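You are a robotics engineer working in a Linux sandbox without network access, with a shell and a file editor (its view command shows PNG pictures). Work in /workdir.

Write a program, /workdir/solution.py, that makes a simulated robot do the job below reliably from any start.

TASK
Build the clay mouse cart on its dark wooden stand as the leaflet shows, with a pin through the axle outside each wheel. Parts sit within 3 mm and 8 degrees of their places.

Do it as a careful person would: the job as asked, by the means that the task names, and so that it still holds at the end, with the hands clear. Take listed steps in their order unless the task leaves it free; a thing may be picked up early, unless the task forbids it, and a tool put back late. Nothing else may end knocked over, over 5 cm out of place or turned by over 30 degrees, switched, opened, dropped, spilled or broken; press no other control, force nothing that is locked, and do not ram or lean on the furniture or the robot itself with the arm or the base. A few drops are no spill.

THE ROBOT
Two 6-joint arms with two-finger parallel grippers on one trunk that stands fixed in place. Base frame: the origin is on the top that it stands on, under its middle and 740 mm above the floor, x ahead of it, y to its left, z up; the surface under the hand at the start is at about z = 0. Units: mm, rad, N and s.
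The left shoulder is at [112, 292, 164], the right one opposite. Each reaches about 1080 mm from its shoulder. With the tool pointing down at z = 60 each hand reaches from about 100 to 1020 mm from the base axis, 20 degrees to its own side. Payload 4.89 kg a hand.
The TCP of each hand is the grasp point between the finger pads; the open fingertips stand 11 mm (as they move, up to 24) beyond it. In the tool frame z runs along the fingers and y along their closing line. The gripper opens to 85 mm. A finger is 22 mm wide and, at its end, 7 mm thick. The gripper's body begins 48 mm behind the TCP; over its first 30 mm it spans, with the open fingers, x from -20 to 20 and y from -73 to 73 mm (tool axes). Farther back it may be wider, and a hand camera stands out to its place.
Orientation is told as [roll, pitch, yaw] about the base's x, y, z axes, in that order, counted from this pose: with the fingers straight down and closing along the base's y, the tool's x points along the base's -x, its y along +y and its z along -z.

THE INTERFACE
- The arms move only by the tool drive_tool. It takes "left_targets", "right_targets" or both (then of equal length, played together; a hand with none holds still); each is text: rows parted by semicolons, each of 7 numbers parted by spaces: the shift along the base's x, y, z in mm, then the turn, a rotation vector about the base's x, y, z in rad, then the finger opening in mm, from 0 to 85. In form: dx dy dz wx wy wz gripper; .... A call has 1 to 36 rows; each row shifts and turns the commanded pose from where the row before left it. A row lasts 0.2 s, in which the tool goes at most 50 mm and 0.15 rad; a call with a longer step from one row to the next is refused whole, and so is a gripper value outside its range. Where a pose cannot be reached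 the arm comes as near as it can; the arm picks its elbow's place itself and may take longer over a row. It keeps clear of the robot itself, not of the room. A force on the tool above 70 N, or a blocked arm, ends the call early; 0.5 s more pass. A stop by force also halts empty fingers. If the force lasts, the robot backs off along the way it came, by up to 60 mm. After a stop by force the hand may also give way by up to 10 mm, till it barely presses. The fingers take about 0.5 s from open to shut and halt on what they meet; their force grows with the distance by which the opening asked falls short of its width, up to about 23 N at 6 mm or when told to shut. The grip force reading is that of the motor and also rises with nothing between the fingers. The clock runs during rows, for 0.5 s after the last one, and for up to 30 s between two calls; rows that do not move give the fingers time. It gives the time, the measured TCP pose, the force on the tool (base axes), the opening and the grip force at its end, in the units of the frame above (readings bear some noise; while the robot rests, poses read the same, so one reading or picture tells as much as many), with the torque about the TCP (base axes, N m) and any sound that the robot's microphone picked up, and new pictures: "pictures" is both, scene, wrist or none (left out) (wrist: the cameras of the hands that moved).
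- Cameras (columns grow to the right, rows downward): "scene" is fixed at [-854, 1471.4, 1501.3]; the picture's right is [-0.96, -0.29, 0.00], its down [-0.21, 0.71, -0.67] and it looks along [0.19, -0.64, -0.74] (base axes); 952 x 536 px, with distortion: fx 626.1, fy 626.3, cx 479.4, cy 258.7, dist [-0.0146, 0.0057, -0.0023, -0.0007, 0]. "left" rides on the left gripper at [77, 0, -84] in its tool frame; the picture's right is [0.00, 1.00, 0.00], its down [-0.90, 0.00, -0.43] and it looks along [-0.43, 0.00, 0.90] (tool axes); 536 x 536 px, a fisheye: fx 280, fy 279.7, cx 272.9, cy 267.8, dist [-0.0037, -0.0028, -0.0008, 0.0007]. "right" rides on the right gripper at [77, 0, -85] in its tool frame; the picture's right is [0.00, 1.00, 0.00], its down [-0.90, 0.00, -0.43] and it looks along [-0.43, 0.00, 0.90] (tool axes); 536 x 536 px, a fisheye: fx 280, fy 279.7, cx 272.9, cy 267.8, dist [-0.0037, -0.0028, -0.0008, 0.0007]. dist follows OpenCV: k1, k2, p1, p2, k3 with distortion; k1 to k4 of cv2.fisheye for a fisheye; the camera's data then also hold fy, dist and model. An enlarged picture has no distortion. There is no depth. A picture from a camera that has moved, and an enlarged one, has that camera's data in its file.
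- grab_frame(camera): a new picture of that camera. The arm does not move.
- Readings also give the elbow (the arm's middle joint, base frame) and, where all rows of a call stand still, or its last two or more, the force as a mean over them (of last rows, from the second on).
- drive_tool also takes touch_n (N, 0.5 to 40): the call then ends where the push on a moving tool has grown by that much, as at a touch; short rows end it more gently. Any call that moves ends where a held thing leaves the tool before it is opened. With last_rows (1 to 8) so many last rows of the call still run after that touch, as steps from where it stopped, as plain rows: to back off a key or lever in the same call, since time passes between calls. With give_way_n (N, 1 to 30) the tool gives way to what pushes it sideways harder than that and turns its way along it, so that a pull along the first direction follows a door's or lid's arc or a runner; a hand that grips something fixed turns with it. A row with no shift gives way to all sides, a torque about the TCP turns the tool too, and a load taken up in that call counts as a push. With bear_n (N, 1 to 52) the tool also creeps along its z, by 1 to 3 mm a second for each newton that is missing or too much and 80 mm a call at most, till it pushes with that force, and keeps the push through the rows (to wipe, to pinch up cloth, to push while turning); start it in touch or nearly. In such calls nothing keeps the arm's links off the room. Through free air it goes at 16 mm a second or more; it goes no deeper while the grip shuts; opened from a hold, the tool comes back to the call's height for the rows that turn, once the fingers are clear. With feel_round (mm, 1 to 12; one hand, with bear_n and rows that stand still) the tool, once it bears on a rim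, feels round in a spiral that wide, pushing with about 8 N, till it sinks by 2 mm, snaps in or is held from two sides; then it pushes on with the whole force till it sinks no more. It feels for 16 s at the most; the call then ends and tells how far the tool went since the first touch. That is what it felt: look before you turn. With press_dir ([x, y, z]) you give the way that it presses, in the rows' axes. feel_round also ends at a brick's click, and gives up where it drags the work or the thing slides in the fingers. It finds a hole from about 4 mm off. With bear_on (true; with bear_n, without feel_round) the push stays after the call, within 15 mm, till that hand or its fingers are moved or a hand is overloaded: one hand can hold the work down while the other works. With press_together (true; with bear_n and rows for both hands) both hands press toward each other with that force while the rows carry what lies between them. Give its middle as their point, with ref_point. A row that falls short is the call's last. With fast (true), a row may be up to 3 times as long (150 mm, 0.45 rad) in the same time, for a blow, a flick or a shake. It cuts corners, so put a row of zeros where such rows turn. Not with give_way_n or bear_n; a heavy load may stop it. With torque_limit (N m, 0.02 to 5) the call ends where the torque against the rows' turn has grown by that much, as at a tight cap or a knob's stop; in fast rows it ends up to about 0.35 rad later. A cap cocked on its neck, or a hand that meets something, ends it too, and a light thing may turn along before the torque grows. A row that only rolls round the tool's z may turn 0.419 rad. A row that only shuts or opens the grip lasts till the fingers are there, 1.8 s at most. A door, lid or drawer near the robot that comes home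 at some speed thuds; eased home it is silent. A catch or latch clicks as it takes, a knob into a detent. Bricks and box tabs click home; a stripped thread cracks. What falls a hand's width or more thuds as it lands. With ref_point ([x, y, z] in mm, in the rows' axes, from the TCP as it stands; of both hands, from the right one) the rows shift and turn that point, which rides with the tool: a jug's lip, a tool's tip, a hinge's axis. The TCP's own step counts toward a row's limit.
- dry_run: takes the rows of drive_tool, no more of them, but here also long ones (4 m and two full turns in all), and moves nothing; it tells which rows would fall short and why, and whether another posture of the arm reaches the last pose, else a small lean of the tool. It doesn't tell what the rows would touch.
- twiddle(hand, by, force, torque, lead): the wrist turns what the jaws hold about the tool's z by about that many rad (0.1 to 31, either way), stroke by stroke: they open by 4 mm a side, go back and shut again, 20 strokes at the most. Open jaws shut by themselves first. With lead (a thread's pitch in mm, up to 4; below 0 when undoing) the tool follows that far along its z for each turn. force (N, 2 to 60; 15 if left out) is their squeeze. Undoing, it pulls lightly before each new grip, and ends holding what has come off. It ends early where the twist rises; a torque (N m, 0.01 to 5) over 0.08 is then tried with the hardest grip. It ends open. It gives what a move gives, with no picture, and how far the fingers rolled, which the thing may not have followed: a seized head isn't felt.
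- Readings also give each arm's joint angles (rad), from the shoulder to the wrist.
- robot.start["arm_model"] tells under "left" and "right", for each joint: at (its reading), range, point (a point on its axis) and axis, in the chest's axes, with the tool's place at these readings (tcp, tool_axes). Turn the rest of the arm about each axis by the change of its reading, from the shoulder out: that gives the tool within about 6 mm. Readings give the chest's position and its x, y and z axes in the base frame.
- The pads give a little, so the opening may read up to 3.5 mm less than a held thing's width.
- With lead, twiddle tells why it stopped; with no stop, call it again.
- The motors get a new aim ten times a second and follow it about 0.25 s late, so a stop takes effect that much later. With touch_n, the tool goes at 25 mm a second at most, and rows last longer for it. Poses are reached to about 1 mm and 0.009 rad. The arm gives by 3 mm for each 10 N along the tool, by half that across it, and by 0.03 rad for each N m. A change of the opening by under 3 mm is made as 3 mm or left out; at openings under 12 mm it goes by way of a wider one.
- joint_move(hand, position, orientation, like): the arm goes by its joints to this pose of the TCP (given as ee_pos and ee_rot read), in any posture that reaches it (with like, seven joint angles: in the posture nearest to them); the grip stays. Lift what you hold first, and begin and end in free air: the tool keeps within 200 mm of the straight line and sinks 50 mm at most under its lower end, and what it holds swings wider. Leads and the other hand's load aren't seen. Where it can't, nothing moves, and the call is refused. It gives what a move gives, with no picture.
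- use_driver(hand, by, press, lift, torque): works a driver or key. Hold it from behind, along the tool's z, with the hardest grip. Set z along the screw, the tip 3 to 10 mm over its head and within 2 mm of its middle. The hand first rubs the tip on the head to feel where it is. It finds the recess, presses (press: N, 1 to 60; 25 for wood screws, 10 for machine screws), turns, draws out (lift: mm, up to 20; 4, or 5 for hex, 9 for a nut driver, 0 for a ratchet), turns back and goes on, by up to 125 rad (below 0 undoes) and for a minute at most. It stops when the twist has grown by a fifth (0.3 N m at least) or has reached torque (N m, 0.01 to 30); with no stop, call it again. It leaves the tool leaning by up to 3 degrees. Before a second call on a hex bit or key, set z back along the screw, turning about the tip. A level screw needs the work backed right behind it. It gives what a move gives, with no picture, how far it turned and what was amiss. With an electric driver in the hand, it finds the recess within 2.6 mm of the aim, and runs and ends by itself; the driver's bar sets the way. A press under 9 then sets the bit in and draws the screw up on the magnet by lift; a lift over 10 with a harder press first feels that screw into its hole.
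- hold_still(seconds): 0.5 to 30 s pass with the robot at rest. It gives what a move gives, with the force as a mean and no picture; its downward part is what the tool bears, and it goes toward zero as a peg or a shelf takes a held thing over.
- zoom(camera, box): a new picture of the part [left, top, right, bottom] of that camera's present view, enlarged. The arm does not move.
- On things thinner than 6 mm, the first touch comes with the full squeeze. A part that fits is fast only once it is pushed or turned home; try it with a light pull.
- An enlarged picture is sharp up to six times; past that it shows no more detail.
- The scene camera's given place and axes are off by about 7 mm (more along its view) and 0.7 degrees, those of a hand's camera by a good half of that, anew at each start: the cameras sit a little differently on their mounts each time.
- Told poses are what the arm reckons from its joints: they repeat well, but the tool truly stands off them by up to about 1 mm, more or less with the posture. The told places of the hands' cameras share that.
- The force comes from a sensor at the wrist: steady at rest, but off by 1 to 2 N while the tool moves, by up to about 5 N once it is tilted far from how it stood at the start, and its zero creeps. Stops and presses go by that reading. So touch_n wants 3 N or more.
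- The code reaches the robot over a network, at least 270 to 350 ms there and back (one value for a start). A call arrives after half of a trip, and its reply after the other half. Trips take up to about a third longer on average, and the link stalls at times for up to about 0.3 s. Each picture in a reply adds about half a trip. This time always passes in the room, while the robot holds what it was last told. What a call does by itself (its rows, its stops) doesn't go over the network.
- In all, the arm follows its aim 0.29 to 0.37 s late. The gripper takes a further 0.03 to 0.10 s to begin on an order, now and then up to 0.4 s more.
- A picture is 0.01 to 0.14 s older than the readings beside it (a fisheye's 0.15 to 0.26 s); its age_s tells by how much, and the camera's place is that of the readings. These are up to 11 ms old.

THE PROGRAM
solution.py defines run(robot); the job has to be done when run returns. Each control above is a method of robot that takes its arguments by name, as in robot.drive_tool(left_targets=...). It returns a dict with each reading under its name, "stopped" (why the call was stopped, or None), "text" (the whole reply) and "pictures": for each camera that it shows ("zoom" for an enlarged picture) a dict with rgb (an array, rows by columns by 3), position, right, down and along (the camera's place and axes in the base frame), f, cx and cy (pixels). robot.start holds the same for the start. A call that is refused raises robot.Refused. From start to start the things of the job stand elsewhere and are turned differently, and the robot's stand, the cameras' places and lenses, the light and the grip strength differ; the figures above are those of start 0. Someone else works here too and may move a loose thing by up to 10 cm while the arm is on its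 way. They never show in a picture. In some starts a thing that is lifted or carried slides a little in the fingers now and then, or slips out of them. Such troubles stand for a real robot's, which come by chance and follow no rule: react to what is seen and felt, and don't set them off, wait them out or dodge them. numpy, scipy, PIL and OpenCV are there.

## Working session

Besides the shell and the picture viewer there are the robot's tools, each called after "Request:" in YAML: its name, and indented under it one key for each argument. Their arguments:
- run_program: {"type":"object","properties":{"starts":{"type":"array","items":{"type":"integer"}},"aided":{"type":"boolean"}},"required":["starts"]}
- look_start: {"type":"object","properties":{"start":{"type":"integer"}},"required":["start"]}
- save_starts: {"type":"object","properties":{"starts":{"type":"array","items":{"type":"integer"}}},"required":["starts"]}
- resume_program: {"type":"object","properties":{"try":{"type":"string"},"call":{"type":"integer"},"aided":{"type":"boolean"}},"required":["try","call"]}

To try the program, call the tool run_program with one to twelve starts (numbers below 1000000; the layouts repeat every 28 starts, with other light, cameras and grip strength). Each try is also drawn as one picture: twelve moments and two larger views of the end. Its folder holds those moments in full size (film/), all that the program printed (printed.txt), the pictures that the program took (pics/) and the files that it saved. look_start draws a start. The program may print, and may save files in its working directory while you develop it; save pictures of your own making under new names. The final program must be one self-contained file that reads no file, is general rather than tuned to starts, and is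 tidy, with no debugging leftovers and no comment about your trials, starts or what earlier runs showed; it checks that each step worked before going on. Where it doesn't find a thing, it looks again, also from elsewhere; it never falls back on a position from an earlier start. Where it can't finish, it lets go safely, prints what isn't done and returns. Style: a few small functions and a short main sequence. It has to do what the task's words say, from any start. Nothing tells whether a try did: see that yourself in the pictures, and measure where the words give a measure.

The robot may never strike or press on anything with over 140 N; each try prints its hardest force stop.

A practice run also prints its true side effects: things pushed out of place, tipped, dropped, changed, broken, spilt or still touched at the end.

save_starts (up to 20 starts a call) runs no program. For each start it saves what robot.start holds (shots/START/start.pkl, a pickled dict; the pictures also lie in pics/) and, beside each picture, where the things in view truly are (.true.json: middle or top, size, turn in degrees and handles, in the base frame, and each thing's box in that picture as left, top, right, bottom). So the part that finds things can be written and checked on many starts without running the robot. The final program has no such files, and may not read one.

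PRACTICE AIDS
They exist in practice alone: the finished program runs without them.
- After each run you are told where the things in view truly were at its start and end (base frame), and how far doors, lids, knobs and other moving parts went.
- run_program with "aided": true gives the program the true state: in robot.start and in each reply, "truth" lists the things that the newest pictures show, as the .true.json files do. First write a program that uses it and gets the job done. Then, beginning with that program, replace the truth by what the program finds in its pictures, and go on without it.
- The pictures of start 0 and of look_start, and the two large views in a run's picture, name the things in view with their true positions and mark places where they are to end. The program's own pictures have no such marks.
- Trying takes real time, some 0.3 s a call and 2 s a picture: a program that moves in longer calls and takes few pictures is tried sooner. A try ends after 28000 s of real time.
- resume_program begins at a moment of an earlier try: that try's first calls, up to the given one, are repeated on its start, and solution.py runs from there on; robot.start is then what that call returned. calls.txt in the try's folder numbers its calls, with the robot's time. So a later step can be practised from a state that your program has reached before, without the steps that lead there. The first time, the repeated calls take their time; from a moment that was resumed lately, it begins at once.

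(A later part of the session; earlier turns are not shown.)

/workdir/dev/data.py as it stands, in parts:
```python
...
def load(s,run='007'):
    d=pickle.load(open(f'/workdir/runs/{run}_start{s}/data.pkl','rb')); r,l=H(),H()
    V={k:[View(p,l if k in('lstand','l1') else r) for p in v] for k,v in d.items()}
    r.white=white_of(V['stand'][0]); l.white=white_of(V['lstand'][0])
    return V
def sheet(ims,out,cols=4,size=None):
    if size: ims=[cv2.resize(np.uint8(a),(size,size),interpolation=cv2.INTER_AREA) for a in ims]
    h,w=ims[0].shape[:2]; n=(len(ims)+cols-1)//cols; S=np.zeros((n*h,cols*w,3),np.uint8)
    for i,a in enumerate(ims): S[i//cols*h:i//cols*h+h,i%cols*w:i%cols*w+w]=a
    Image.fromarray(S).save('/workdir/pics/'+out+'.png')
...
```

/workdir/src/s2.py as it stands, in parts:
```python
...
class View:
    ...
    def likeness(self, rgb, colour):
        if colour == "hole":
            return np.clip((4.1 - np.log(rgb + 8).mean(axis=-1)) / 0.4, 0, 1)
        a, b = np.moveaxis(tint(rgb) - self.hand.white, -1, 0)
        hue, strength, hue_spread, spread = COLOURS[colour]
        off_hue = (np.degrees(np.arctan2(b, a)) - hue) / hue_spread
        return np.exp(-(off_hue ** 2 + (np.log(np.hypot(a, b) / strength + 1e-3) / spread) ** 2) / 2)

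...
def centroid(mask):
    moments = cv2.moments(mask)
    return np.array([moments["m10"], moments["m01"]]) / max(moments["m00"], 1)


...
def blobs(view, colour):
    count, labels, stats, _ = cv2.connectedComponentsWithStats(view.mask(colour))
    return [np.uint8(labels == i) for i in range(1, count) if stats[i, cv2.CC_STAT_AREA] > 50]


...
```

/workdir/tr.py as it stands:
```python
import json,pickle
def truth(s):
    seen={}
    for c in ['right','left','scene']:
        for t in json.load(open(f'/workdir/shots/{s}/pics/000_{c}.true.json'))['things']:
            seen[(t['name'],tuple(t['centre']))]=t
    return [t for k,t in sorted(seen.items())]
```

```bash
cd /workdir; ls; wc -l src/*.py dev/*.py; cat src/s1.py
```

```text
dev
mont.py
pics
pk2png.py
runs
shots
solution.py
src
start0
tr.py
  197 src/s1.py
  227 src/s2.py
  150 src/s3.py
   69 src/s4.py
   16 dev/cls.py
   31 dev/col.py
  643 dev/core.py
   25 dev/data.py
   20 dev/e1.py
   27 dev/e2.py
   50 dev/e3.py
   21 dev/fake.py
   93 dev/k0.py
   38 dev/kin0.py
   55 dev/lib0.py
   36 dev/m_body.py
   42 dev/m_rest.py
   13 dev/rect.py
   22 dev/rect2.py
    4 dev/show.py
   14 dev/t1.py
   22 dev/t_collect.py
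   15 dev/tri.py
  102 dev/vis0.py
 1932 total
"""Builds the clay mouse cart on its stand: body, four wheels, four pins, throne, parasol.

Every part is modelled as a few convex pieces. The same pieces are fitted to the edges in
the hand cameras' pictures and are kept clear of by the arms. Poses are 4 x 4 matrices in
mm; angles are in degrees, except for joints and twists.
"""
from dataclasses import dataclass
from itertools import combinations, product

import cv2
import numpy as np
from numpy.linalg import inv, norm
from scipy.spatial import ConvexHull
from scipy.spatial.distance import cdist
from scipy.spatial.transform import Rotation

UP = np.array([0.0, 0.0, 1.0])


class Setback(Exception):
    """An attempt has failed, and can be made again."""


# ---------------------------------------------------------------------------- geometry

def pose(at=(0, 0, 0), x=0, y=0, z=0):
    T = np.eye(4)
    T[:3, :3], T[:3, 3] = Rotation.from_euler("xyz", [x, y, z], degrees=True).as_matrix(), at
    return T


def twisted(twist):
    """The pose for a shift followed by a rotation vector."""
    T = np.eye(4)
    T[:3, :3], T[:3, 3] = Rotation.from_rotvec(twist[3:]).as_matrix(), twist[:3]
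    return T


def twist_between(A, B):
    return np.r_[B[:3, 3] - A[:3, 3], Rotation.from_matrix(B[:3, :3] @ A[:3, :3].T).as_rotvec()]


def shifted(T, shift):
    T = T.copy()
    T[:3, 3] += shift
    return T


def carry(T, points):
    return np.asarray(points) @ T[:3, :3].T + T[:3, 3]


def angle(a, b):
    return np.degrees(np.arccos(np.clip(a @ b / norm(a) / norm(b), -1, 1)))


def box(low, high, bevel=0.0):
    middle, half = np.add(high, low) / 2, np.subtract(high, low) / 2
    signs = np.array(list(product((-1, 1), repeat=3)))
    return np.vstack([middle + signs * (half - bevel * (1 - axis)) for axis in np.eye(3)])


def lathe(profile, sides=24):
    """Points of a shape turned about z from (radius, z) pairs."""
    a = np.arange(sides) * 2 * np.pi / sides
    return np.vstack([np.c_[r * np.cos(a), r * np.sin(a), np.full(sides, z)] for r, z in profile])


def egg(middle, radii):
    a = np.linspace(0, np.pi, 11)
    return lathe(zip(np.sin(a), np.cos(a)), 16) * radii + middle


class Piece:
    """A convex solid of one colour."""

    def __init__(self, colour, *points):
        hull = ConvexHull(np.vstack(points))
        self.colour, self.points = colour, hull.points[hull.vertices]
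        self.planes = np.unique(hull.equations.round(3), axis=0)


class Solids:
    """Lists of pieces, each list at its pose, for queries on all at once."""

    def __init__(self, placed):
        planes = [piece.planes @ inv(T) for pieces, T in placed for piece in pieces]
        self.starts = np.cumsum([0] + [len(p) for p in planes[:-1]])
        self.planes = np.float32(np.vstack(planes)).T

    def heights(self, points):
        return np.float32(points) @ self.planes[:3] + self.planes[3]

    def distance(self, points):
        return np.maximum.reduceat(self.heights(points), self.starts, axis=1).min(axis=1)

    def entry(self, eye, points):
        """Per point and piece: how far along from eye to point the ray enters it (inf: never)."""
        start = self.heights([eye]) + 0.05
        rise = self.heights(points) + 0.05 - start
        cross = -start / (rise + 1e-9)
        enter = np.maximum.reduceat(np.where(rise < 0, cross, 0), self.starts, axis=1)
        leave = np.minimum.reduceat(np.where(rise >= 0, cross, 9), self.starts, axis=1)
        return np.where(enter < leave, enter, np.inf)


# ---------------------------------------------------------------------------- the parts

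def stand_pieces():
    peg = lathe([(4, 58), (4, 64), (1.7, 68.5)], 16)
    return [Piece("brown", box([-100, -85, 0], [100, 85, 15], 1.2)),
            Piece("brown", box([-28, -22, 14], [28, 22, 58], 1.2)),
            Piece("wood", peg + [20, 0, 0]), Piece("wood", peg - [20, 0, 0])]


def body_pieces():
    """The origin is under the middle of the deck; x points to the mouse's nose."""
    axle = carry(pose(x=90), lathe([(3.4, -77), (5.95, -72.8), (5.95, 72.8), (3.4, 77)]))
    mouth = lathe([(2.3, 0)], 16)
    mouth[:, 2] = np.sqrt(6.05 ** 2 - mouth[:, 0] ** 2)
    pieces = [Piece("clay", box([-74.7, -27.7, 0], [74.7, 27.7, 12], 1.2)),
              Piece("clay", lathe([(12, 12), (10, 32.3)]) - [60, 0, 0]),
              Piece("hole", lathe([(4.2, 32.3), (4.2, 32.4)], 16) - [60, 0, 0]),
              Piece("wood", box([-13.2, -5, 12], [-3.2, 5, 19]), box([-11.7, -3.5, 12], [-4.7, 3.5, 22])),
              Piece("clay", egg([56.4, 0, 23.9], [23.8, 16.3, 17.6])),
              Piece("clay", egg([73.9, 0, 33.2], 12.6), egg([99.8, 0, 31.9], 2))]
    for side in (-1, 1):
        x = 46 * side
        pieces += [Piece("clay", egg([73, 11.5 * side, 46], [2.5, 7, 8])),
                   Piece("clay", box([x - 10.8, -39.8, -17], [x + 10.8, 39.8, 0], 1.4)),
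                   Piece("wood", axle + [x, 0, -8.5]),
                   Piece("hole", mouth + [x, 65.4, -8.5]), Piece("hole", mouth + [x, -65.4, -8.5])]
    return pieces


def wheel_pieces():
    return [Piece("green", lathe([(27.2, -7), (29, -5.2), (29, 5.2), (27.2, 7)], 48)),
            Piece("hole", lathe([(6.5, 7), (6.5, 7.1)], 16)),
            Piece("hole", lathe([(6.5, -7), (6.5, -7.1)], 16))]


def pin_pieces():
    """The origin is at the point."""
    return [Piece("yellow", lathe([(0.9, 0), (2.05, 4), (2.05, 18)], 16)),
            Piece("yellow", lathe([(4.3, 18), (4.3, 38)], 16)),
            Piece("yellow", lathe([(4.3, 38), (6.3, 40.5), (6.3, 53), (3.9, 56)]))]


def throne_pieces():
    """The origin is under the middle of the seat; x points forward."""
    a = np.linspace(0, np.pi, 13)
    arch = np.r_[np.c_[25 * np.cos(a), 31.6 + 20.2 * np.sin(a)], [[25, 17], [-25, 17]]]
    return [Piece("red", box([-25, -25, 0], [25, 25, 18], 1.8)),
            Piece("red", *[np.c_[np.full(len(arch), x), arch] for x in (-24.5, -17.6)]),
            Piece("hole", box([-5.25, -5.25, -0.1], [5.25, 5.25, 0]))]


def parasol_pieces():
    """The origin is at the stick's point."""
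    return [Piece("wood", lathe([(1.7, 0), (4, 4.3), (4, 86.5)], 16)),
            Piece("orange", lathe([(35.1, 86.5), (36, 92), (24, 100), (7, 106)], 36)),
            Piece("orange", lathe([(7, 104), (7, 121), (3.5, 124)], 16))]


@dataclass(eq=False)
class Kind:
    name: str
    pieces: list
    colour: str
    area: float         # of its silhouette, roughly
    lies: list          # the (x, y) turns in which it may be found, each at any heading

    def __post_init__(self):
        self.points = np.vstack([piece.points for piece in self.pieces])
        self.middle = (self.points.min(axis=0) + self.points.max(axis=0)) / 2
        self.size = 2 * norm(self.points - self.middle, axis=1).max()


@dataclass(eq=False)
class Thing:
    kind: Kind
    pose: np.ndarray

    @property
    def middle(self):
        return carry(self.pose, self.kind.middle)


STAND = Kind("stand", stand_pieces(), "brown", 34000, [(0, 0)])
BODY = Kind("body", body_pieces(), "clay", 9000, [(0, 0), (150, 0), (-150, 0), (180, 0)])
WHEEL = Kind("wheel", wheel_pieces(), "green", 1600, [(0, 0), (0, 25), (0, 65), (0, 90)])
PIN = Kind("pin", pin_pieces(), "yellow", 300, [(0, 0), (0, 55), (0, 85), (0, 115)])
THRONE = Kind("throne", throne_pieces(), "red", 2800,
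              [(0, 0), (0, 20), (0, -20), (20, 0), (-20, 0), (0, -90), (90, 0), (-90, 0), (0, 140)])
PARASOL = Kind("parasol", parasol_pieces(), "orange", 2500, [(0, y) for y in (0, 68, 90, 112, 135, 157)])
PARTS = [BODY, WHEEL, PIN, THRONE, PARASOL]
```

```bash
cd /workdir; cat src/s2.py
```

```text
# ---------------------------------------------------------------------------- seeing

# Hue and strength of a colour in the plane of log(R/G) and log(G/B), then how far each may vary.
COLOURS = {"red": (0, 1.05, 12, 0.35), "clay": (30, 0.72, 9, 0.25), "orange": (43, 0.95, 9, 0.3),
           "yellow": (79, 1.15, 9, 0.4), "green": (150, 0.72, 20, 0.45),
           "brown": (25, 0.38, 16, 0.4), "wood": (67, 0.31, 14, 0.45)}


def tint(rgb):
    return -np.diff(np.log(rgb + 8), axis=-1)


class View:
    """An enlarged picture, with the hand that took it."""

    def __init__(self, picture, hand):
        self.hand, self.f, self.centre = hand, picture["f"], np.array([picture["cx"], picture["cy"]])
        self.rgb = cv2.GaussianBlur(np.float32(picture["rgb"]), (0, 0), 0.9)
        axes = Rotation.from_matrix(np.c_[picture["right"], picture["down"], picture["along"]])
        self.told = twisted(np.r_[picture["position"], axes.as_rotvec()])

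    @property
    def pose(self):
        return self.told @ self.hand.camera_error

    @property
    def eye(self):
        return self.pose[:3, 3]

    def pixels(self, points):
        local = carry(inv(self.pose), points)
        return self.centre + self.f * local[..., :2] / np.maximum(local[..., 2:], 1)

    def ray(self, pixel):
        ray = self.pose[:3, :3] @ np.r_[(pixel - self.centre) / self.f, 1]
        return ray / norm(ray)

    def scale(self, point):
        """Pixels per mm at that point."""
        return self.f / max(carry(inv(self.pose), point)[2], 20)

    def shows(self, pixels):
        return ((pixels > 6) & (pixels < len(self.rgb) - 6)).all(axis=-1)

    def likeness(self, rgb, colour):
        if colour == "hole":
            return np.clip((4.1 - np.log(rgb + 8).mean(axis=-1)) / 0.4, 0, 1)
        a, b = np.moveaxis(tint(rgb) - self.hand.white, -1, 0)
        hue, strength, hue_spread, spread = COLOURS[colour]
        off_hue = (np.degrees(np.arctan2(b, a)) - hue) / hue_spread
        return np.exp(-(off_hue ** 2 + (np.log(np.hypot(a, b) / strength + 1e-3) / spread) ** 2) / 2)

    def mask(self, colour):
        mask = np.uint8(self.likeness(self.rgb, colour) > 0.15)
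        return cv2.morphologyEx(mask, cv2.MORPH_CLOSE, np.ones((3, 3)))


def white_of(view):
    """The tint of the pale table top."""
    pixels = view.rgb[::4, ::4].reshape(-1, 3)
    pixels = pixels[(pixels.max(axis=1) < 245) & (pixels.min(axis=1) > np.median(pixels.min(axis=1)))]
    return np.median(tint(pixels), axis=0)


def meeting_point(views, pixels):
    """Where the rays through these pixels come closest, and by how much they miss it."""
    rays = [view.ray(pixel) for view, pixel in zip(views, pixels)]
    across = [np.eye(3) - np.outer(ray, ray) for ray in rays]
    point = np.linalg.solve(sum(across) + 1e-9 * np.eye(3), sum(a @ v.eye for a, v in zip(across, views)))
    return point, max(norm(a @ (point - v.eye)) for a, v in zip(across, views))


def outline(pieces, T, view, blockers):
    """Visible points on the pieces' silhouettes, their outward normals in the picture, their colours."""
    points, normals, owners = [], [], []
    for index, piece in enumerate(pieces):
        corners = carry(T, piece.points)
        pixels = view.pixels(corners)
        ring = cv2.convexHull(np.float32(pixels), returnPoints=False).ravel()
        ring = np.r_[ring, ring[0]]
        sides = np.diff(pixels[ring], axis=0)
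        lengths = norm(sides, axis=1) + 1e-9
        run = np.r_[0, np.cumsum(lengths)]
        at = np.arange(1, run[-1], max(np.clip(1.5 * view.scale(corners[0]), 3, 8), run[-1] / 600))
        side = np.searchsorted(run, at) - 1
        points.append(np.column_stack([np.interp(at, run, corners[ring, axis]) for axis in range(3)]))
        normals.append(sides[side, ::-1] * [1, -1] / lengths[side, None])
        owners.append(np.full(len(at), index))
    points, normals, owners = np.vstack(points), np.vstack(normals), np.concatenate(owners)
    keep = view.shows(view.pixels(points))
    points, normals, owners = points[keep], normals[keep], owners[keep]
    colours = np.array([piece.colour for piece in pieces])
    entry = Solids([(pieces, T)]).entry(view.eye, points)
    entry[np.arange(len(points)), owners] = np.inf
    keep = ~((entry < 1) | (np.isfinite(entry) & (colours[owners, None] == colours))).any(axis=1)
    if blockers:
        keep &= blockers.entry(view.eye, points).min(axis=1) > 1
    return points[keep], normals[keep], colours[owners[keep]]


def edges(view, pixels, normals, colours, reach):
    """How far out along each normal the colour ends, and how sure that is (0 to 1)."""
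    steps = np.arange(-reach - 5, reach + 6)
    at = np.float32(pixels[:, None] + normals[:, None] * steps[:, None])
    strips = cv2.remap(view.rgb, at[..., 0], at[..., 1], cv2.INTER_LINEAR, borderMode=cv2.BORDER_REPLICATE)
    like = np.zeros(strips.shape[:2])
    for colour in set(colours):
        like[colours == colour] = np.sqrt(view.likeness(strips[colours == colour], colour))
    root = np.sqrt(strips + 4)
    slope = norm(root[:, 5:-3] - root[:, 3:-5], axis=2)
    before, here, after = slope[:, :-2], slope[:, 1:-1], slope[:, 2:]
    inside = (like[:, 1:-9] + like[:, 2:-8] + like[:, 3:-7]) / 3
    outside = (like[:, 9:-1] + like[:, 8:-2]) / 2
    merit = here / (here + 1) * inside * (1 - 0.7 * outside) * (here >= before) * (here >= after)
    steps = steps[5:-5]
    best = np.arange(len(pixels)), np.argmax(merit * np.exp(-(steps / reach) ** 2), axis=1)
    between = (before - after)[best] / (2 * (before - 2 * here + after)[best] - 1e-6)
    return steps[best[1]] + np.clip(between, -0.5, 0.5), np.minimum(merit[best] / 0.15, 1)


def fit(kind, start, views, blockers=None, leeway=(8, 8, 8, 12, 12, 12), frame=None, calibrate=False):
    """The pose near start that puts the outline on the pictures' edges, and the share that lies on them.

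    leeway tells how far start may be off, along and about the axes of frame. With calibrate,
    the error in the camera's told place is solved for as well.
    """
    frame = pose(carry(start, kind.middle)) if frame is None else frame
    prior = (np.r_[leeway, [6, 6, 10, 0.6, 0.6, 0.6]] * np.tile(np.repeat([1, np.pi / 180], 3), 2)) ** -2
    solved, T, share = np.zeros(12), start, 0
    for reach in (16, 11, 8) * calibrate + (6, 4, 3, 2, 1.4, 1, 0.7, 0.7):
        H, gradient, hits = np.diag(prior), -prior * solved, []
        for view in views:
            points, normals, colours = outline(kind.pieces, T, view, blockers)
            if len(points) == 0:
                continue
            scale = view.scale(points.mean(axis=0))
            span = int(np.clip(reach * scale, 3, 60))
            miss, sure = edges(view, view.pixels(points), normals, colours, span)
            hits.append(sure * (abs(miss) < 1 + 0.3 * scale))
            weight = sure / (1 + (3 * miss / span) ** 2) ** 2 / (2 + (0.45 * scale) ** 2)
            seen, local = carry(inv(view.pose), points), carry(inv(frame), points)
            push = np.c_[normals, -(normals * seen[:, :2]).sum(axis=1) / seen[:, 2]] * view.f / seen[:, 2:]
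            pull = push @ view.pose[:3, :3].T @ frame[:3, :3]
            J = np.c_[pull, np.cross(local, pull), -push, -np.cross(seen, push)]
            J[:, 6:] *= calibrate
            H, gradient = H + J.T * weight @ J, gradient + J.T @ (weight * miss)
        if not hits:
            return start, 0
        step = np.linalg.solve(H, gradient)
        solved += step
        T = frame @ twisted(step[:6]) @ inv(frame) @ T
        views[0].hand.camera_error = views[0].hand.camera_error @ twisted(step[6:])
        share = np.concatenate(hits).mean()
    return T, share


def silhouette(kind, T, view):
    """The pixels that the thing would cover with its main colour."""
    mask = np.zeros(view.rgb.shape[:2], np.uint8)
    for piece in kind.pieces:
        if piece.colour == kind.colour:
            cv2.fillConvexPoly(mask, cv2.convexHull(np.int32(view.pixels(carry(T, piece.points)) + 0.5)), 1)
    return mask


def centroid(mask):
    moments = cv2.moments(mask)
    return np.array([moments["m10"], moments["m01"]]) / max(moments["m00"], 1)


def overlap(a, b):
    return cv2.countNonZero(a & b) / max(cv2.countNonZero(a | b), 1)


def blobs(view, colour):
    count, labels, stats, _ = cv2.connectedComponentsWithStats(view.mask(colour))
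    return [np.uint8(labels == i) for i in range(1, count) if stats[i, cv2.CC_STAT_AREA] > 50]


def guesses(kind, views, masks, point):
    """The poses near the point whose silhouettes best match these blobs, with their overlap."""
    found = []
    for (x, y), z in product(kind.lies, range(0, 360, 15)):
        T = pose(point, x, y, z) @ pose(-kind.middle)
        T = shifted(T, point - meeting_point(views, [centroid(silhouette(kind, T, v)) for v in views])[0])
        found.append((np.mean([overlap(silhouette(kind, T, v), m) for v, m in zip(views, masks)]), T))
    return sorted(found, key=lambda guess: -guess[0])[:5]


def sightings(kind, views):
    """For each blob of the kind's colour and size that two views agree on: its place and likely poses."""
    seen = [[(view, mask, centroid(mask)) for mask in blobs(view, kind.colour)] for view in views]
    for first, second in combinations(seen, 2):
        for pair in product(first, second):
            both, masks, pixels = zip(*pair)
            point, miss = meeting_point(both, pixels)
            areas = [mask.sum() / view.scale(point) ** 2 / kind.area for view, mask in zip(both, masks)]
            if miss < 4 + 0.08 * kind.size and -15 < point[2] < 170 and 0.3 < min(areas) and max(areas) < 3:
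                yield point, lambda: guesses(kind, both, masks, point)


def recognise(kind, views, blockers):
    """The things of this kind that the views show."""
    things = []
    for point, likely in sightings(kind, views):
        if all(norm(thing.middle - point) > 0.4 * kind.size for thing in things):
            fits = [fit(kind, T, views, blockers) for match, T in likely() if match > 0.4]
            T, share = max(fits, key=lambda found: found[1], default=(None, 0))
            note(kind.name, point, likely()[0][0], [round(f[1],2) for f in fits])
            if share > 0.5:
                things.append(Thing(kind, T))
    return things


def leaflet_pieces(views):
    """The leaflet, folded like a tent: a plane through what both views show of its print."""
    sift = cv2.SIFT_create(contrastThreshold=0.02)
    found = [sift.detectAndCompute(cv2.cvtColor(np.uint8(v.rgb), cv2.COLOR_RGB2GRAY), None) for v in views]
    points = []
    for best, next_best in cv2.BFMatcher().knnMatch(found[0][1], found[1][1], k=2):
        pixels = np.array([found[0][0][best.queryIdx].pt, found[1][0][best.trainIdx].pt])
        point, miss = meeting_point(views, pixels)
        if best.distance < 0.85 * next_best.distance and miss < 1.5 and 20 < point[2] < 280:
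            points.append(point)
    return np.array(points)
```

```bash
cd /workdir; cat src/s3.py src/s4.py
```

```text
# ---------------------------------------------------------------------------- the arms

DOWN = pose(y=180)
CAMERA = pose([77, 0, -84], y=-25.5) @ pose(z=90)
FISHEYE_F, FISHEYE_CENTRE, FISHEYE_SIZE = 280, np.array([273, 268]), 536
UPPER_ARM, FOREARM, WRIST_ASIDE, WRIST_AHEAD, HAND_LENGTH = 425, 392.2, 134, 100, 242
JOINT_RANGES = np.array([[-2.9, 2.9], [-1.6, 1.9], [0.2, 2.8], [-1.1, 4.7], [0.35, 2.8], [-2.95, 2.95]])
TRAVEL_HEIGHT = 135

# The table, the camera mast, the walls ahead and on the right, and the shelf on the right wall.
ROOM = [Piece(None, box(low, high)) for low, high in (
    ([-900, -900, -900], [900, 1200, 0]), ([-160, -60, 0], [110, 60, 130]), ([-200, -40, 0], [40, 40, 1500]),
    ([750, -900, 0], [1200, 1200, 1500]), ([-900, -1200, 0], [900, -690, 1500]),
    ([-900, -900, 345], [900, -487, 1500]))]


def fingertip(opening):
    """How far the fingers reach beyond the TCP."""
    return np.sqrt(57.5 ** 2 - (opening / 2 - 5.5) ** 2) - 33


def gripper_pieces(opening):
    """What hides things from a camera."""
    y, tip = opening / 2, fingertip(opening)
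    finger = [box([-11.3, y - 1.1, tip - 38], [11.3, y + 6.8, tip + 0.4]),
              box([-7.5, y + 6, tip - 45], [7.5, y + 13.5, tip - 6]),
              np.r_[box([-15, y - 1, tip - 50], [15, y + 33, tip - 38]), box([-20, 5, -95], [20, 72, -65])]]
    return [Piece(None, points * [1, side, 1]) for points in finger for side in (-1, 1)] + [
        Piece(None, box([-20, -30, -95], [20, 30, -47]))]


def gripper_balls(opening):
    """Rows of x, y, z and radius that fill the gripper and its camera."""
    y, tip = opening / 2, fingertip(opening)
    pad = [(x, y + 3.2, tip - z, 3.5) for x in (-7.5, 0, 7.5) for z in (3.5, 9, 15, 22, 30)]
    back = [(0, y + 6.5, tip - z, 6.5) for z in (13, 22, 31, 40)]
    links = [np.linspace((x, y + 7, tip - 47, 8), (x * 1.8, 13, -80, 9), 4) for x in (-6, 6)] + [
        np.linspace((x, y + 25, tip - 52, 9), (x, 62, -68 - 0.27 * opening, 9), 4) for x in (-5, 5)]
    finger = np.vstack([pad, back, *links, (0, 8, -69, 22), (0, 20, -92, 25)])
    trunk = [(0, 0, z, 42) for z in (-125, -160, -200)] + [(-42, 0, -100, 25), (55, 0, -112, 14), (81, 0, -99, 24)]
    return np.vstack([finger, finger * [1, -1, 1, 1], trunk])


def ball_gap(these, those):
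    return (cdist(these[:, :3], those[:, :3]) - these[:, 3:] - those[:, 3]).min()


def straight(A, B, step):
    """Poses evenly spaced on the way from A to B."""
    twist = twist_between(A, B)
    count = int(max(norm(twist[:3]) / step, norm(twist[3:]) / 0.12)) + 1
    return [shifted(A, twist[:3] * t) @ twisted(np.r_[0, 0, 0, A[:3, :3].T @ twist[3:] * t])
            for t in np.arange(1, count + 1) / count]


class Hand:
    """One arm with its gripper and camera."""

    def __init__(self, robot, name):
        self.robot, self.name, self.reading = robot, name, robot.start
        self.side = 1 if name == "right" else -1
        self.shoulder = np.array([60, -420 * self.side, 164])
        self.home = pose([400, -260 if name == "right" else 620, 330]) @ DOWN
        self.aim, self.opening = self.measured(), 85
        self.camera_error, self.white = np.eye(4), np.zeros(2)
        self.load = None
        self.parked = np.vstack([self.chain(self.joints(self.home))[1], [*self.home[:3, 3] + 70 * UP, 110]])

    def measured(self):
        return pose(self.reading[f"{self.name}_ee_pos"], *np.degrees(self.reading[f"{self.name}_ee_rot"])) @ DOWN

    def width(self):
        return self.reading[f"{self.name}_width"]

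    def joints(self, T):
        """The joint angles for a tool pose, elbow up, or None if it is out of reach."""
        x, y, z = T[:3, 3] - HAND_LENGTH * T[:3, 2] - self.shoulder
        if np.hypot(x, y) < WRIST_ASIDE + 15:
            return None
        pan = np.arctan2(y, x) - self.side * np.arcsin(WRIST_ASIDE / np.hypot(x, y))
        c, s = np.cos(pan), np.sin(pan)
        M = np.array([[c, s, 0], [-s, c, 0], [0, 0, 1]]) @ T[:3, :3] * [-1, 1, -1]
        pitch = np.arctan2(M[0, 2], M[2, 2])
        out, up = c * x + s * y - WRIST_AHEAD * np.cos(pitch), z + WRIST_AHEAD * np.sin(pitch)
        bend = np.arccos(np.clip((out ** 2 + up ** 2 - UPPER_ARM ** 2 - FOREARM ** 2) / (2 * UPPER_ARM * FOREARM), -1, 1))
        lift = np.arctan2(out, up) - np.arctan2(FOREARM * np.sin(bend), UPPER_ARM + FOREARM * np.cos(bend))
        q = np.array([pan, lift, bend, lift + bend - pitch, np.arccos(M[1, 2]), np.arctan2(M[1, 0], M[1, 1])])
        return q if ((q > JOINT_RANGES[:, 0]) & (q < JOINT_RANGES[:, 1])).all() else None

    def chain(self, q):
        """The tool's pose at these joint angles, and balls that fill the arm from its foot on."""
        pan, lift, bend, pitch = q[0], q[1], q[1] + q[2], q[1] + q[2] - q[3]
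        aside = np.array([0, self.side, 0])
        elbow = UPPER_ARM * np.array([np.sin(lift), 0, np.cos(lift)])
        knuckle = elbow + FOREARM * np.array([np.sin(bend), 0, np.cos(bend)])
        wrist = knuckle + WRIST_ASIDE * aside + WRIST_AHEAD * np.array([np.cos(pitch), 0, -np.sin(pitch)])
        links = [(-130 * UP, 0 * UP, 65, 3), (70 * aside, 138 * aside, 65, 2), (138 * aside, elbow + 138 * aside, 52, 8),
                 (elbow + 20 * aside, elbow + 150 * aside, 60, 3), (elbow + 7 * aside, knuckle + 7 * aside, 42, 9),
                 (knuckle - 15 * aside, knuckle + WRIST_ASIDE * aside, 46, 4), (wrist, wrist, 62, 1)]
        balls = np.vstack([np.linspace([*a, radius], [*b, radius], count) for a, b, radius, count in links])
        base = pose(self.shoulder, z=np.degrees(pan))
        balls[:, :3] = carry(base, balls[:, :3])
        turn = Rotation.from_euler("YXZ", [pitch, q[4] - np.pi / 2, q[5]]).as_rotvec()
        return base @ twisted(np.r_[wrist, turn]) @ DOWN @ pose([0, 0, HAND_LENGTH]), balls

    def swing(self, A, B):
        """Tool poses on the way from A to B at even joint speeds, or None."""
        start, end = self.joints(A), self.joints(B)
        if start is None or end is None:
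            return None
        for count in range(1, 200):
            poses = [A] + [self.chain(q)[0] for q in np.linspace(start, end, count + 1)[1:]]
            steps = np.array([twist_between(a, b) for a, b in zip(poses, poses[1:])])
            if norm(steps[:, :3], axis=1).max() < 44 and norm(steps[:, 3:], axis=1).max() < 0.14:
                return poses[1:]

    def drive(self, poses, **options):
        """Goes through the poses and comes to rest; tells whether the last was reached."""
        poses = [self.aim] + list(poses) + [poses[-1]]
        rows = [" ".join(f"{value:.5f}" for value in [*twist_between(a, b), self.opening])
                for a, b in zip(poses, poses[1:])]
        for first in range(0, len(rows), 36):
            targets = {f"{self.name}_targets": ";".join(rows[first:first + 36])}
            self.reading = self.robot.drive_tool(**targets, **options)
            if self.reading["stopped"]:
                break
        short = twist_between(self.measured(), poses[-1])
        reached = not self.reading["stopped"] and norm(short[:3]) < 8 and norm(short[3:]) < 0.1
        self.aim = poses[-1] if reached else self.measured()
        return reached

    def slide(self, T, step=25, **options):
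        return self.drive(straight(self.aim, T, step), **options)

    def set_opening(self, opening):
        self.opening = float(np.clip(opening, 0, 85))
        self.reading = self.robot.drive_tool(**{f"{self.name}_targets": f"0 0 0 0 0 0 {self.opening:.1f}"})

    def photo(self, point, size):
        """An enlarged picture of that many mm around the point."""
        local = carry(inv(self.aim @ CAMERA @ self.camera_error), point)
        depth = max(local[2], 0.3 * norm(local))
        corners = (local[:2] + np.array([[-1, -1], [1, -1], [1, 1], [-1, 1]]) * size / 2) / depth
        slopes = norm(corners, axis=1, keepdims=True) + 1e-9
        u, v = np.clip(FISHEYE_CENTRE + FISHEYE_F * corners * np.arctan(slopes) / slopes, 0, FISHEYE_SIZE).T
        left, top = min(max(u[0], u[3]), FISHEYE_SIZE - 30), min(max(v[0], v[1]), FISHEYE_SIZE - 30)
        window = [left, top, max(min(u[1], u[2]), left + 30), max(min(v[2], v[3]), top + 30)]
        return View(self.robot.zoom(camera=self.name, box=[round(x) for x in window])["pictures"]["zoom"], self)


# ---------------------------------------------------------------------------- the bench

class Bench:
    """The hands, and what they have seen standing on the table."""

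    def __init__(self, robot):
        self.right, self.left = Hand(robot, "right"), Hand(robot, "left")
        self.fixtures, self.things = [(ROOM, np.eye(4))], []

    def other(self, hand):
        return self.left if hand is self.right else self.right

    def solids(self, *but):
        return Solids(self.fixtures + [(t.kind.pieces, t.pose) for t in self.things if t not in but])

    def clearance(self, hand, T, solids, opening):
        """The least gap between the arm at that tool pose and anything else, itself included."""
        q = hand.joints(T)
        if q is None:
            return -np.inf
        arm, gripper = hand.chain(q)[1], gripper_balls(opening)
        gripper[:, :3] = carry(T, gripper[:, :3])
        balls = np.vstack([gripper, arm[5:]])
        return min((solids.distance(balls[:, :3]) - balls[:, 3]).min(),
                   ball_gap(gripper, arm[:22]), ball_gap(balls, self.other(hand).parked) - 10)

    def route(self, hand, goal):
        """Tool poses that lead up, over everything and down to the goal, or None."""
        solids = self.solids()
        held = np.zeros((0, 3)) if hand.load is None else carry(hand.load.pose, hand.load.kind.points[::5])

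        def gap(T):
            return min(self.clearance(hand, T, solids, hand.opening),
                       solids.distance(carry(T, held)).min(initial=99))

        def raised(T, height):
            lowest = carry(T, np.vstack([gripper_balls(hand.opening)[:, :3], held]))[:, 2].min()
            lifts = np.linspace(max(height - lowest, 0), 0, 5)
            return next((shifted(T, h * UP) for h in lifts if gap(shifted(T, h * UP)) > 5), T)

        needed = min(12, gap(hand.aim) - 2, gap(goal) - 2)
        for height, via in product((TRAVEL_HEIGHT, 2 * TRAVEL_HEIGHT), ([], [hand.home])):
            stops = [raised(hand.aim, height), *via, raised(goal, height)]
            legs = [straight(hand.aim, stops[0], 35), *map(hand.swing, stops, stops[1:]),
                    straight(stops[-1], goal, 35)]
            if all(legs) and all(gap(T) > needed for leg in legs for T in leg):
                return [T for leg in legs for T in leg]

    def travel(self, hand, goal):
        if not np.allclose(self.other(hand).aim, self.other(hand).home) and goal is not hand.home:
            self.travel(self.other(hand), self.other(hand).home)
        route = self.route(hand, goal)
        if route is None or not hand.drive(route):
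            raise Setback(f"the {hand.name} hand did not get through")

    def look(self, hand, point, size, leans, count=2, distance=360):
        """Pictures of the point from several sides; each lean is an (x, y, z) turn of the line of sight."""
        views, solids = [], self.solids()
        for (x, y, z), turn in product(leans, [0]):
            for turn in (0, 45, -45, 90, -90, 135, -135):
                line = pose(point, x=x, y=y) @ pose([0, 0, distance], z=z + turn)
                T = line @ pose(y=8.5) @ DOWN @ pose(-CAMERA[:3, 3])
                if len(views) < count and self.clearance(hand, T, solids, hand.opening) > 20:
                    self.travel(hand, T)
                    views.append(hand.photo(point, size))
                    break
        return views
```

```bash
cd /workdir; cat dev/data.py dev/t1.py dev/fake.py dev/t_collect.py
```

```text
from core import *
import pickle,sys
sys.path.insert(0,'/workdir')
from tr import truth
from PIL import Image
np.set_printoptions(precision=2,suppress=True,linewidth=200)
STARTS=[0,1,5,7,9,13,15,17,18,22,23,26]
class H:
    def __init__(s): s.camera_error=np.eye(4); s.white=np.zeros(2)
def load(s,run='007'):
    d=pickle.load(open(f'/workdir/runs/{run}_start{s}/data.pkl','rb')); r,l=H(),H()
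    V={k:[View(p,l if k in('lstand','l1') else r) for p in v] for k,v in d.items()}
    r.white=white_of(V['stand'][0]); l.white=white_of(V['lstand'][0])
    return V
def sheet(ims,out,cols=4,size=None):
    if size: ims=[cv2.resize(np.uint8(a),(size,size),interpolation=cv2.INTER_AREA) for a in ims]
    h,w=ims[0].shape[:2]; n=(len(ims)+cols-1)//cols; S=np.zeros((n*h,cols*w,3),np.uint8)
    for i,a in enumerate(ims): S[i//cols*h:i//cols*h+h,i%cols*w:i%cols*w+w]=a
    Image.fromarray(S).save('/workdir/pics/'+out+'.png')
def draw(v,things,blockers=None):
    im=np.uint8(v.rgb).copy()
    for k,T in things:
        for p in v.pixels(outline(k.pieces,T,v,blockers)[0]): cv2.circle(im,tuple(np.round(p*16).astype(int)),10,(0,255,255),-1,cv2.LINE_AA,4)
    return im
def euler(T): return np.r_[T[:3,3],Rotation.from_matrix(T[:3,:3]).as_euler('xyz',degrees=True)]
from data import *
import core,time
core.note=lambda *a:None
for s in STARTS:
    V=load(s); t=[x for x in truth(s) if 'stand' in x['name']][0]
    for k in('stand','lstand'):
        t0=time.time(); vs=V[k]
        S=[g()[0] for p,g in sightings(STAND,vs[:2])]
        if not S: print(s,k,'none'); continue
        m,T=max(S,key=lambda s:s[0]); e=euler(T); T=pose([e[0],e[1],0],z=e[5])
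        T,share=fit(STAND,T,vs,None,(10,10,.3,.05,.05,10),calibrate=True)
        print(s,k[0],len(S),'%.2f %.2f'%(m,share),euler(T)-np.r_[t['centre'][:2],0,0,0,t['yaw']+90],euler(vs[0].hand.camera_error),vs[0].hand.white,'%.1f'%(time.time()-t0))
        for v in vs:
            T1,sh=fit(STAND,T,[v]); print('      ',euler(T1)-euler(T),round(sh,2)) if s in(0,9) else None
import pickle,numpy as np
from scipy.spatial.transform import Rotation
class Fake:
    """kinematic stand-in: follows the rows exactly"""
    class Refused(Exception): pass
    def __init__(s,start):
        s.start=pickle.load(open(f'/workdir/shots/{start}/start.pkl','rb')); s.now=dict(s.start); s.t=0
    def drive_tool(s,**k):
        s.now=dict(s.now,stopped=None)
        for h in('left','right'):
            if h+'_targets' in k:
                p=np.array(s.now[h+'_ee_pos']); R=Rotation.from_euler('xyz',s.now[h+'_ee_rot'])
                rows=k[h+'_targets'].split(';'); assert len(rows)<=36
                for r in rows:
                    r=np.array(r.split(),float); assert np.linalg.norm(r[:3])<=50 and np.linalg.norm(r[3:6])<=.15,r
                    p=p+r[:3]; R=Rotation.from_rotvec(r[3:6])*R; s.t+=.2
                s.now[h+'_ee_pos']=p; s.now[h+'_ee_rot']=R.as_euler('xyz'); s.now[h+'_width']=r[6]
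        s.t+=.85; s.now['time']=round(s.t,1); return s.now
    def zoom(s,camera,box):
        s.t+=.5; print('   zoom',camera,box,np.round(s.now[camera+'_ee_pos']),np.degrees(s.now[camera+'_ee_rot']).round())
        return {'pictures':{'zoom':s.start['pictures'][camera]}}

import pickle, time
def run(robot):
    t0=time.time()
    b=Bench(robot); data={}
    def pack(vs): return [dict(f=v.f,centre=v.centre,told=v.told,raw=v.raw) for v in vs]
    init=View.__init__
    def keep(self,picture,hand):
        init(self,picture,hand); self.raw=picture
    View.__init__=keep
    b.fixtures.append(([Piece(None,box([470,-150,0],[750,450,10]),box([590,-150,0],[750,450,270]))],np.eye(4)))
    b.travel(b.left,b.left.home)
    S=[(-25,-3,0),(12,-20,0),(10,18,0),(-10,-30,0)]
    for name,h,p,size,leans,n,d in (('stand',b.right,[340,140,20],420,[(0,-20,0),(25,0,90),(-25,0,-90),(0,20,0)],4,330),
        ('leaflet',b.right,[610,140,130],560,[(-18,-35,0),(18,-35,0)],2,380),
        ('r1',b.right,[360,-90,30],620,S,3,360),('r2',b.right,[470,-290,30],620,S,2,360),
        ('lstand',b.left,[340,140,20],420,[(0,-20,0),(25,0,90),(-25,0,-90),(0,20,0)],4,330),('l1',b.left,[370,390,30],620,S,3,360)):
        try:
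            data[name]=[v.raw for v in b.look(h,np.array(p,float),size,leans,n,d)]
        except Setback as e: print(name,e,h.reading['text'][:300])
        print(name,len(data.get(name,[])),h.reading['time'],round(time.time()-t0))
    pickle.dump(data,open('data.pkl','wb'))
```

```bash
cd /workdir/dev; cat > t0.py <<'E'
from data import *
ims=[]
for s in (0,9,22):
    V=load(s)
    for v in V['stand'][:2]:
        print(s,v.hand.white,v.rgb.shape,v.f,[ (int(m.sum()),centroid(m).round()) for m in blobs(v,'brown') if m.sum()>3000])
        ims+=[v.rgb,np.dstack([v.likeness(v.rgb,'brown')*255]*3)]
sheet(ims,'a',4,400)
E
python t0.py
```

```text
0 [0.02 0.08] (536, 536, 3) 400.3 [(53841, array([224., 240.]))]
0 [0.02 0.08] (536, 536, 3) 400.3 [(71280, array([266., 183.])), (5236, array([162., 497.]))]
9 [0.06 0.12] (536, 536, 3) 400.3 [(64822, array([291., 201.])), (3434, array([ 90., 455.]))]
9 [0.06 0.12] (536, 536, 3) 400.3 [(3347, array([330.,  29.])), (48800, array([296., 265.])), (6155, array([303., 492.]))]
22 [0.03 0.14] (536, 536, 3) 400.3 [(5337, array([ 53., 251.])), (44576, array([302., 278.]))]
22 [0.03 0.14] (536, 536, 3) 400.3 [(8817, array([381.,  27.])), (43420, array([229., 281.])), (4724, array([210., 513.]))]
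```

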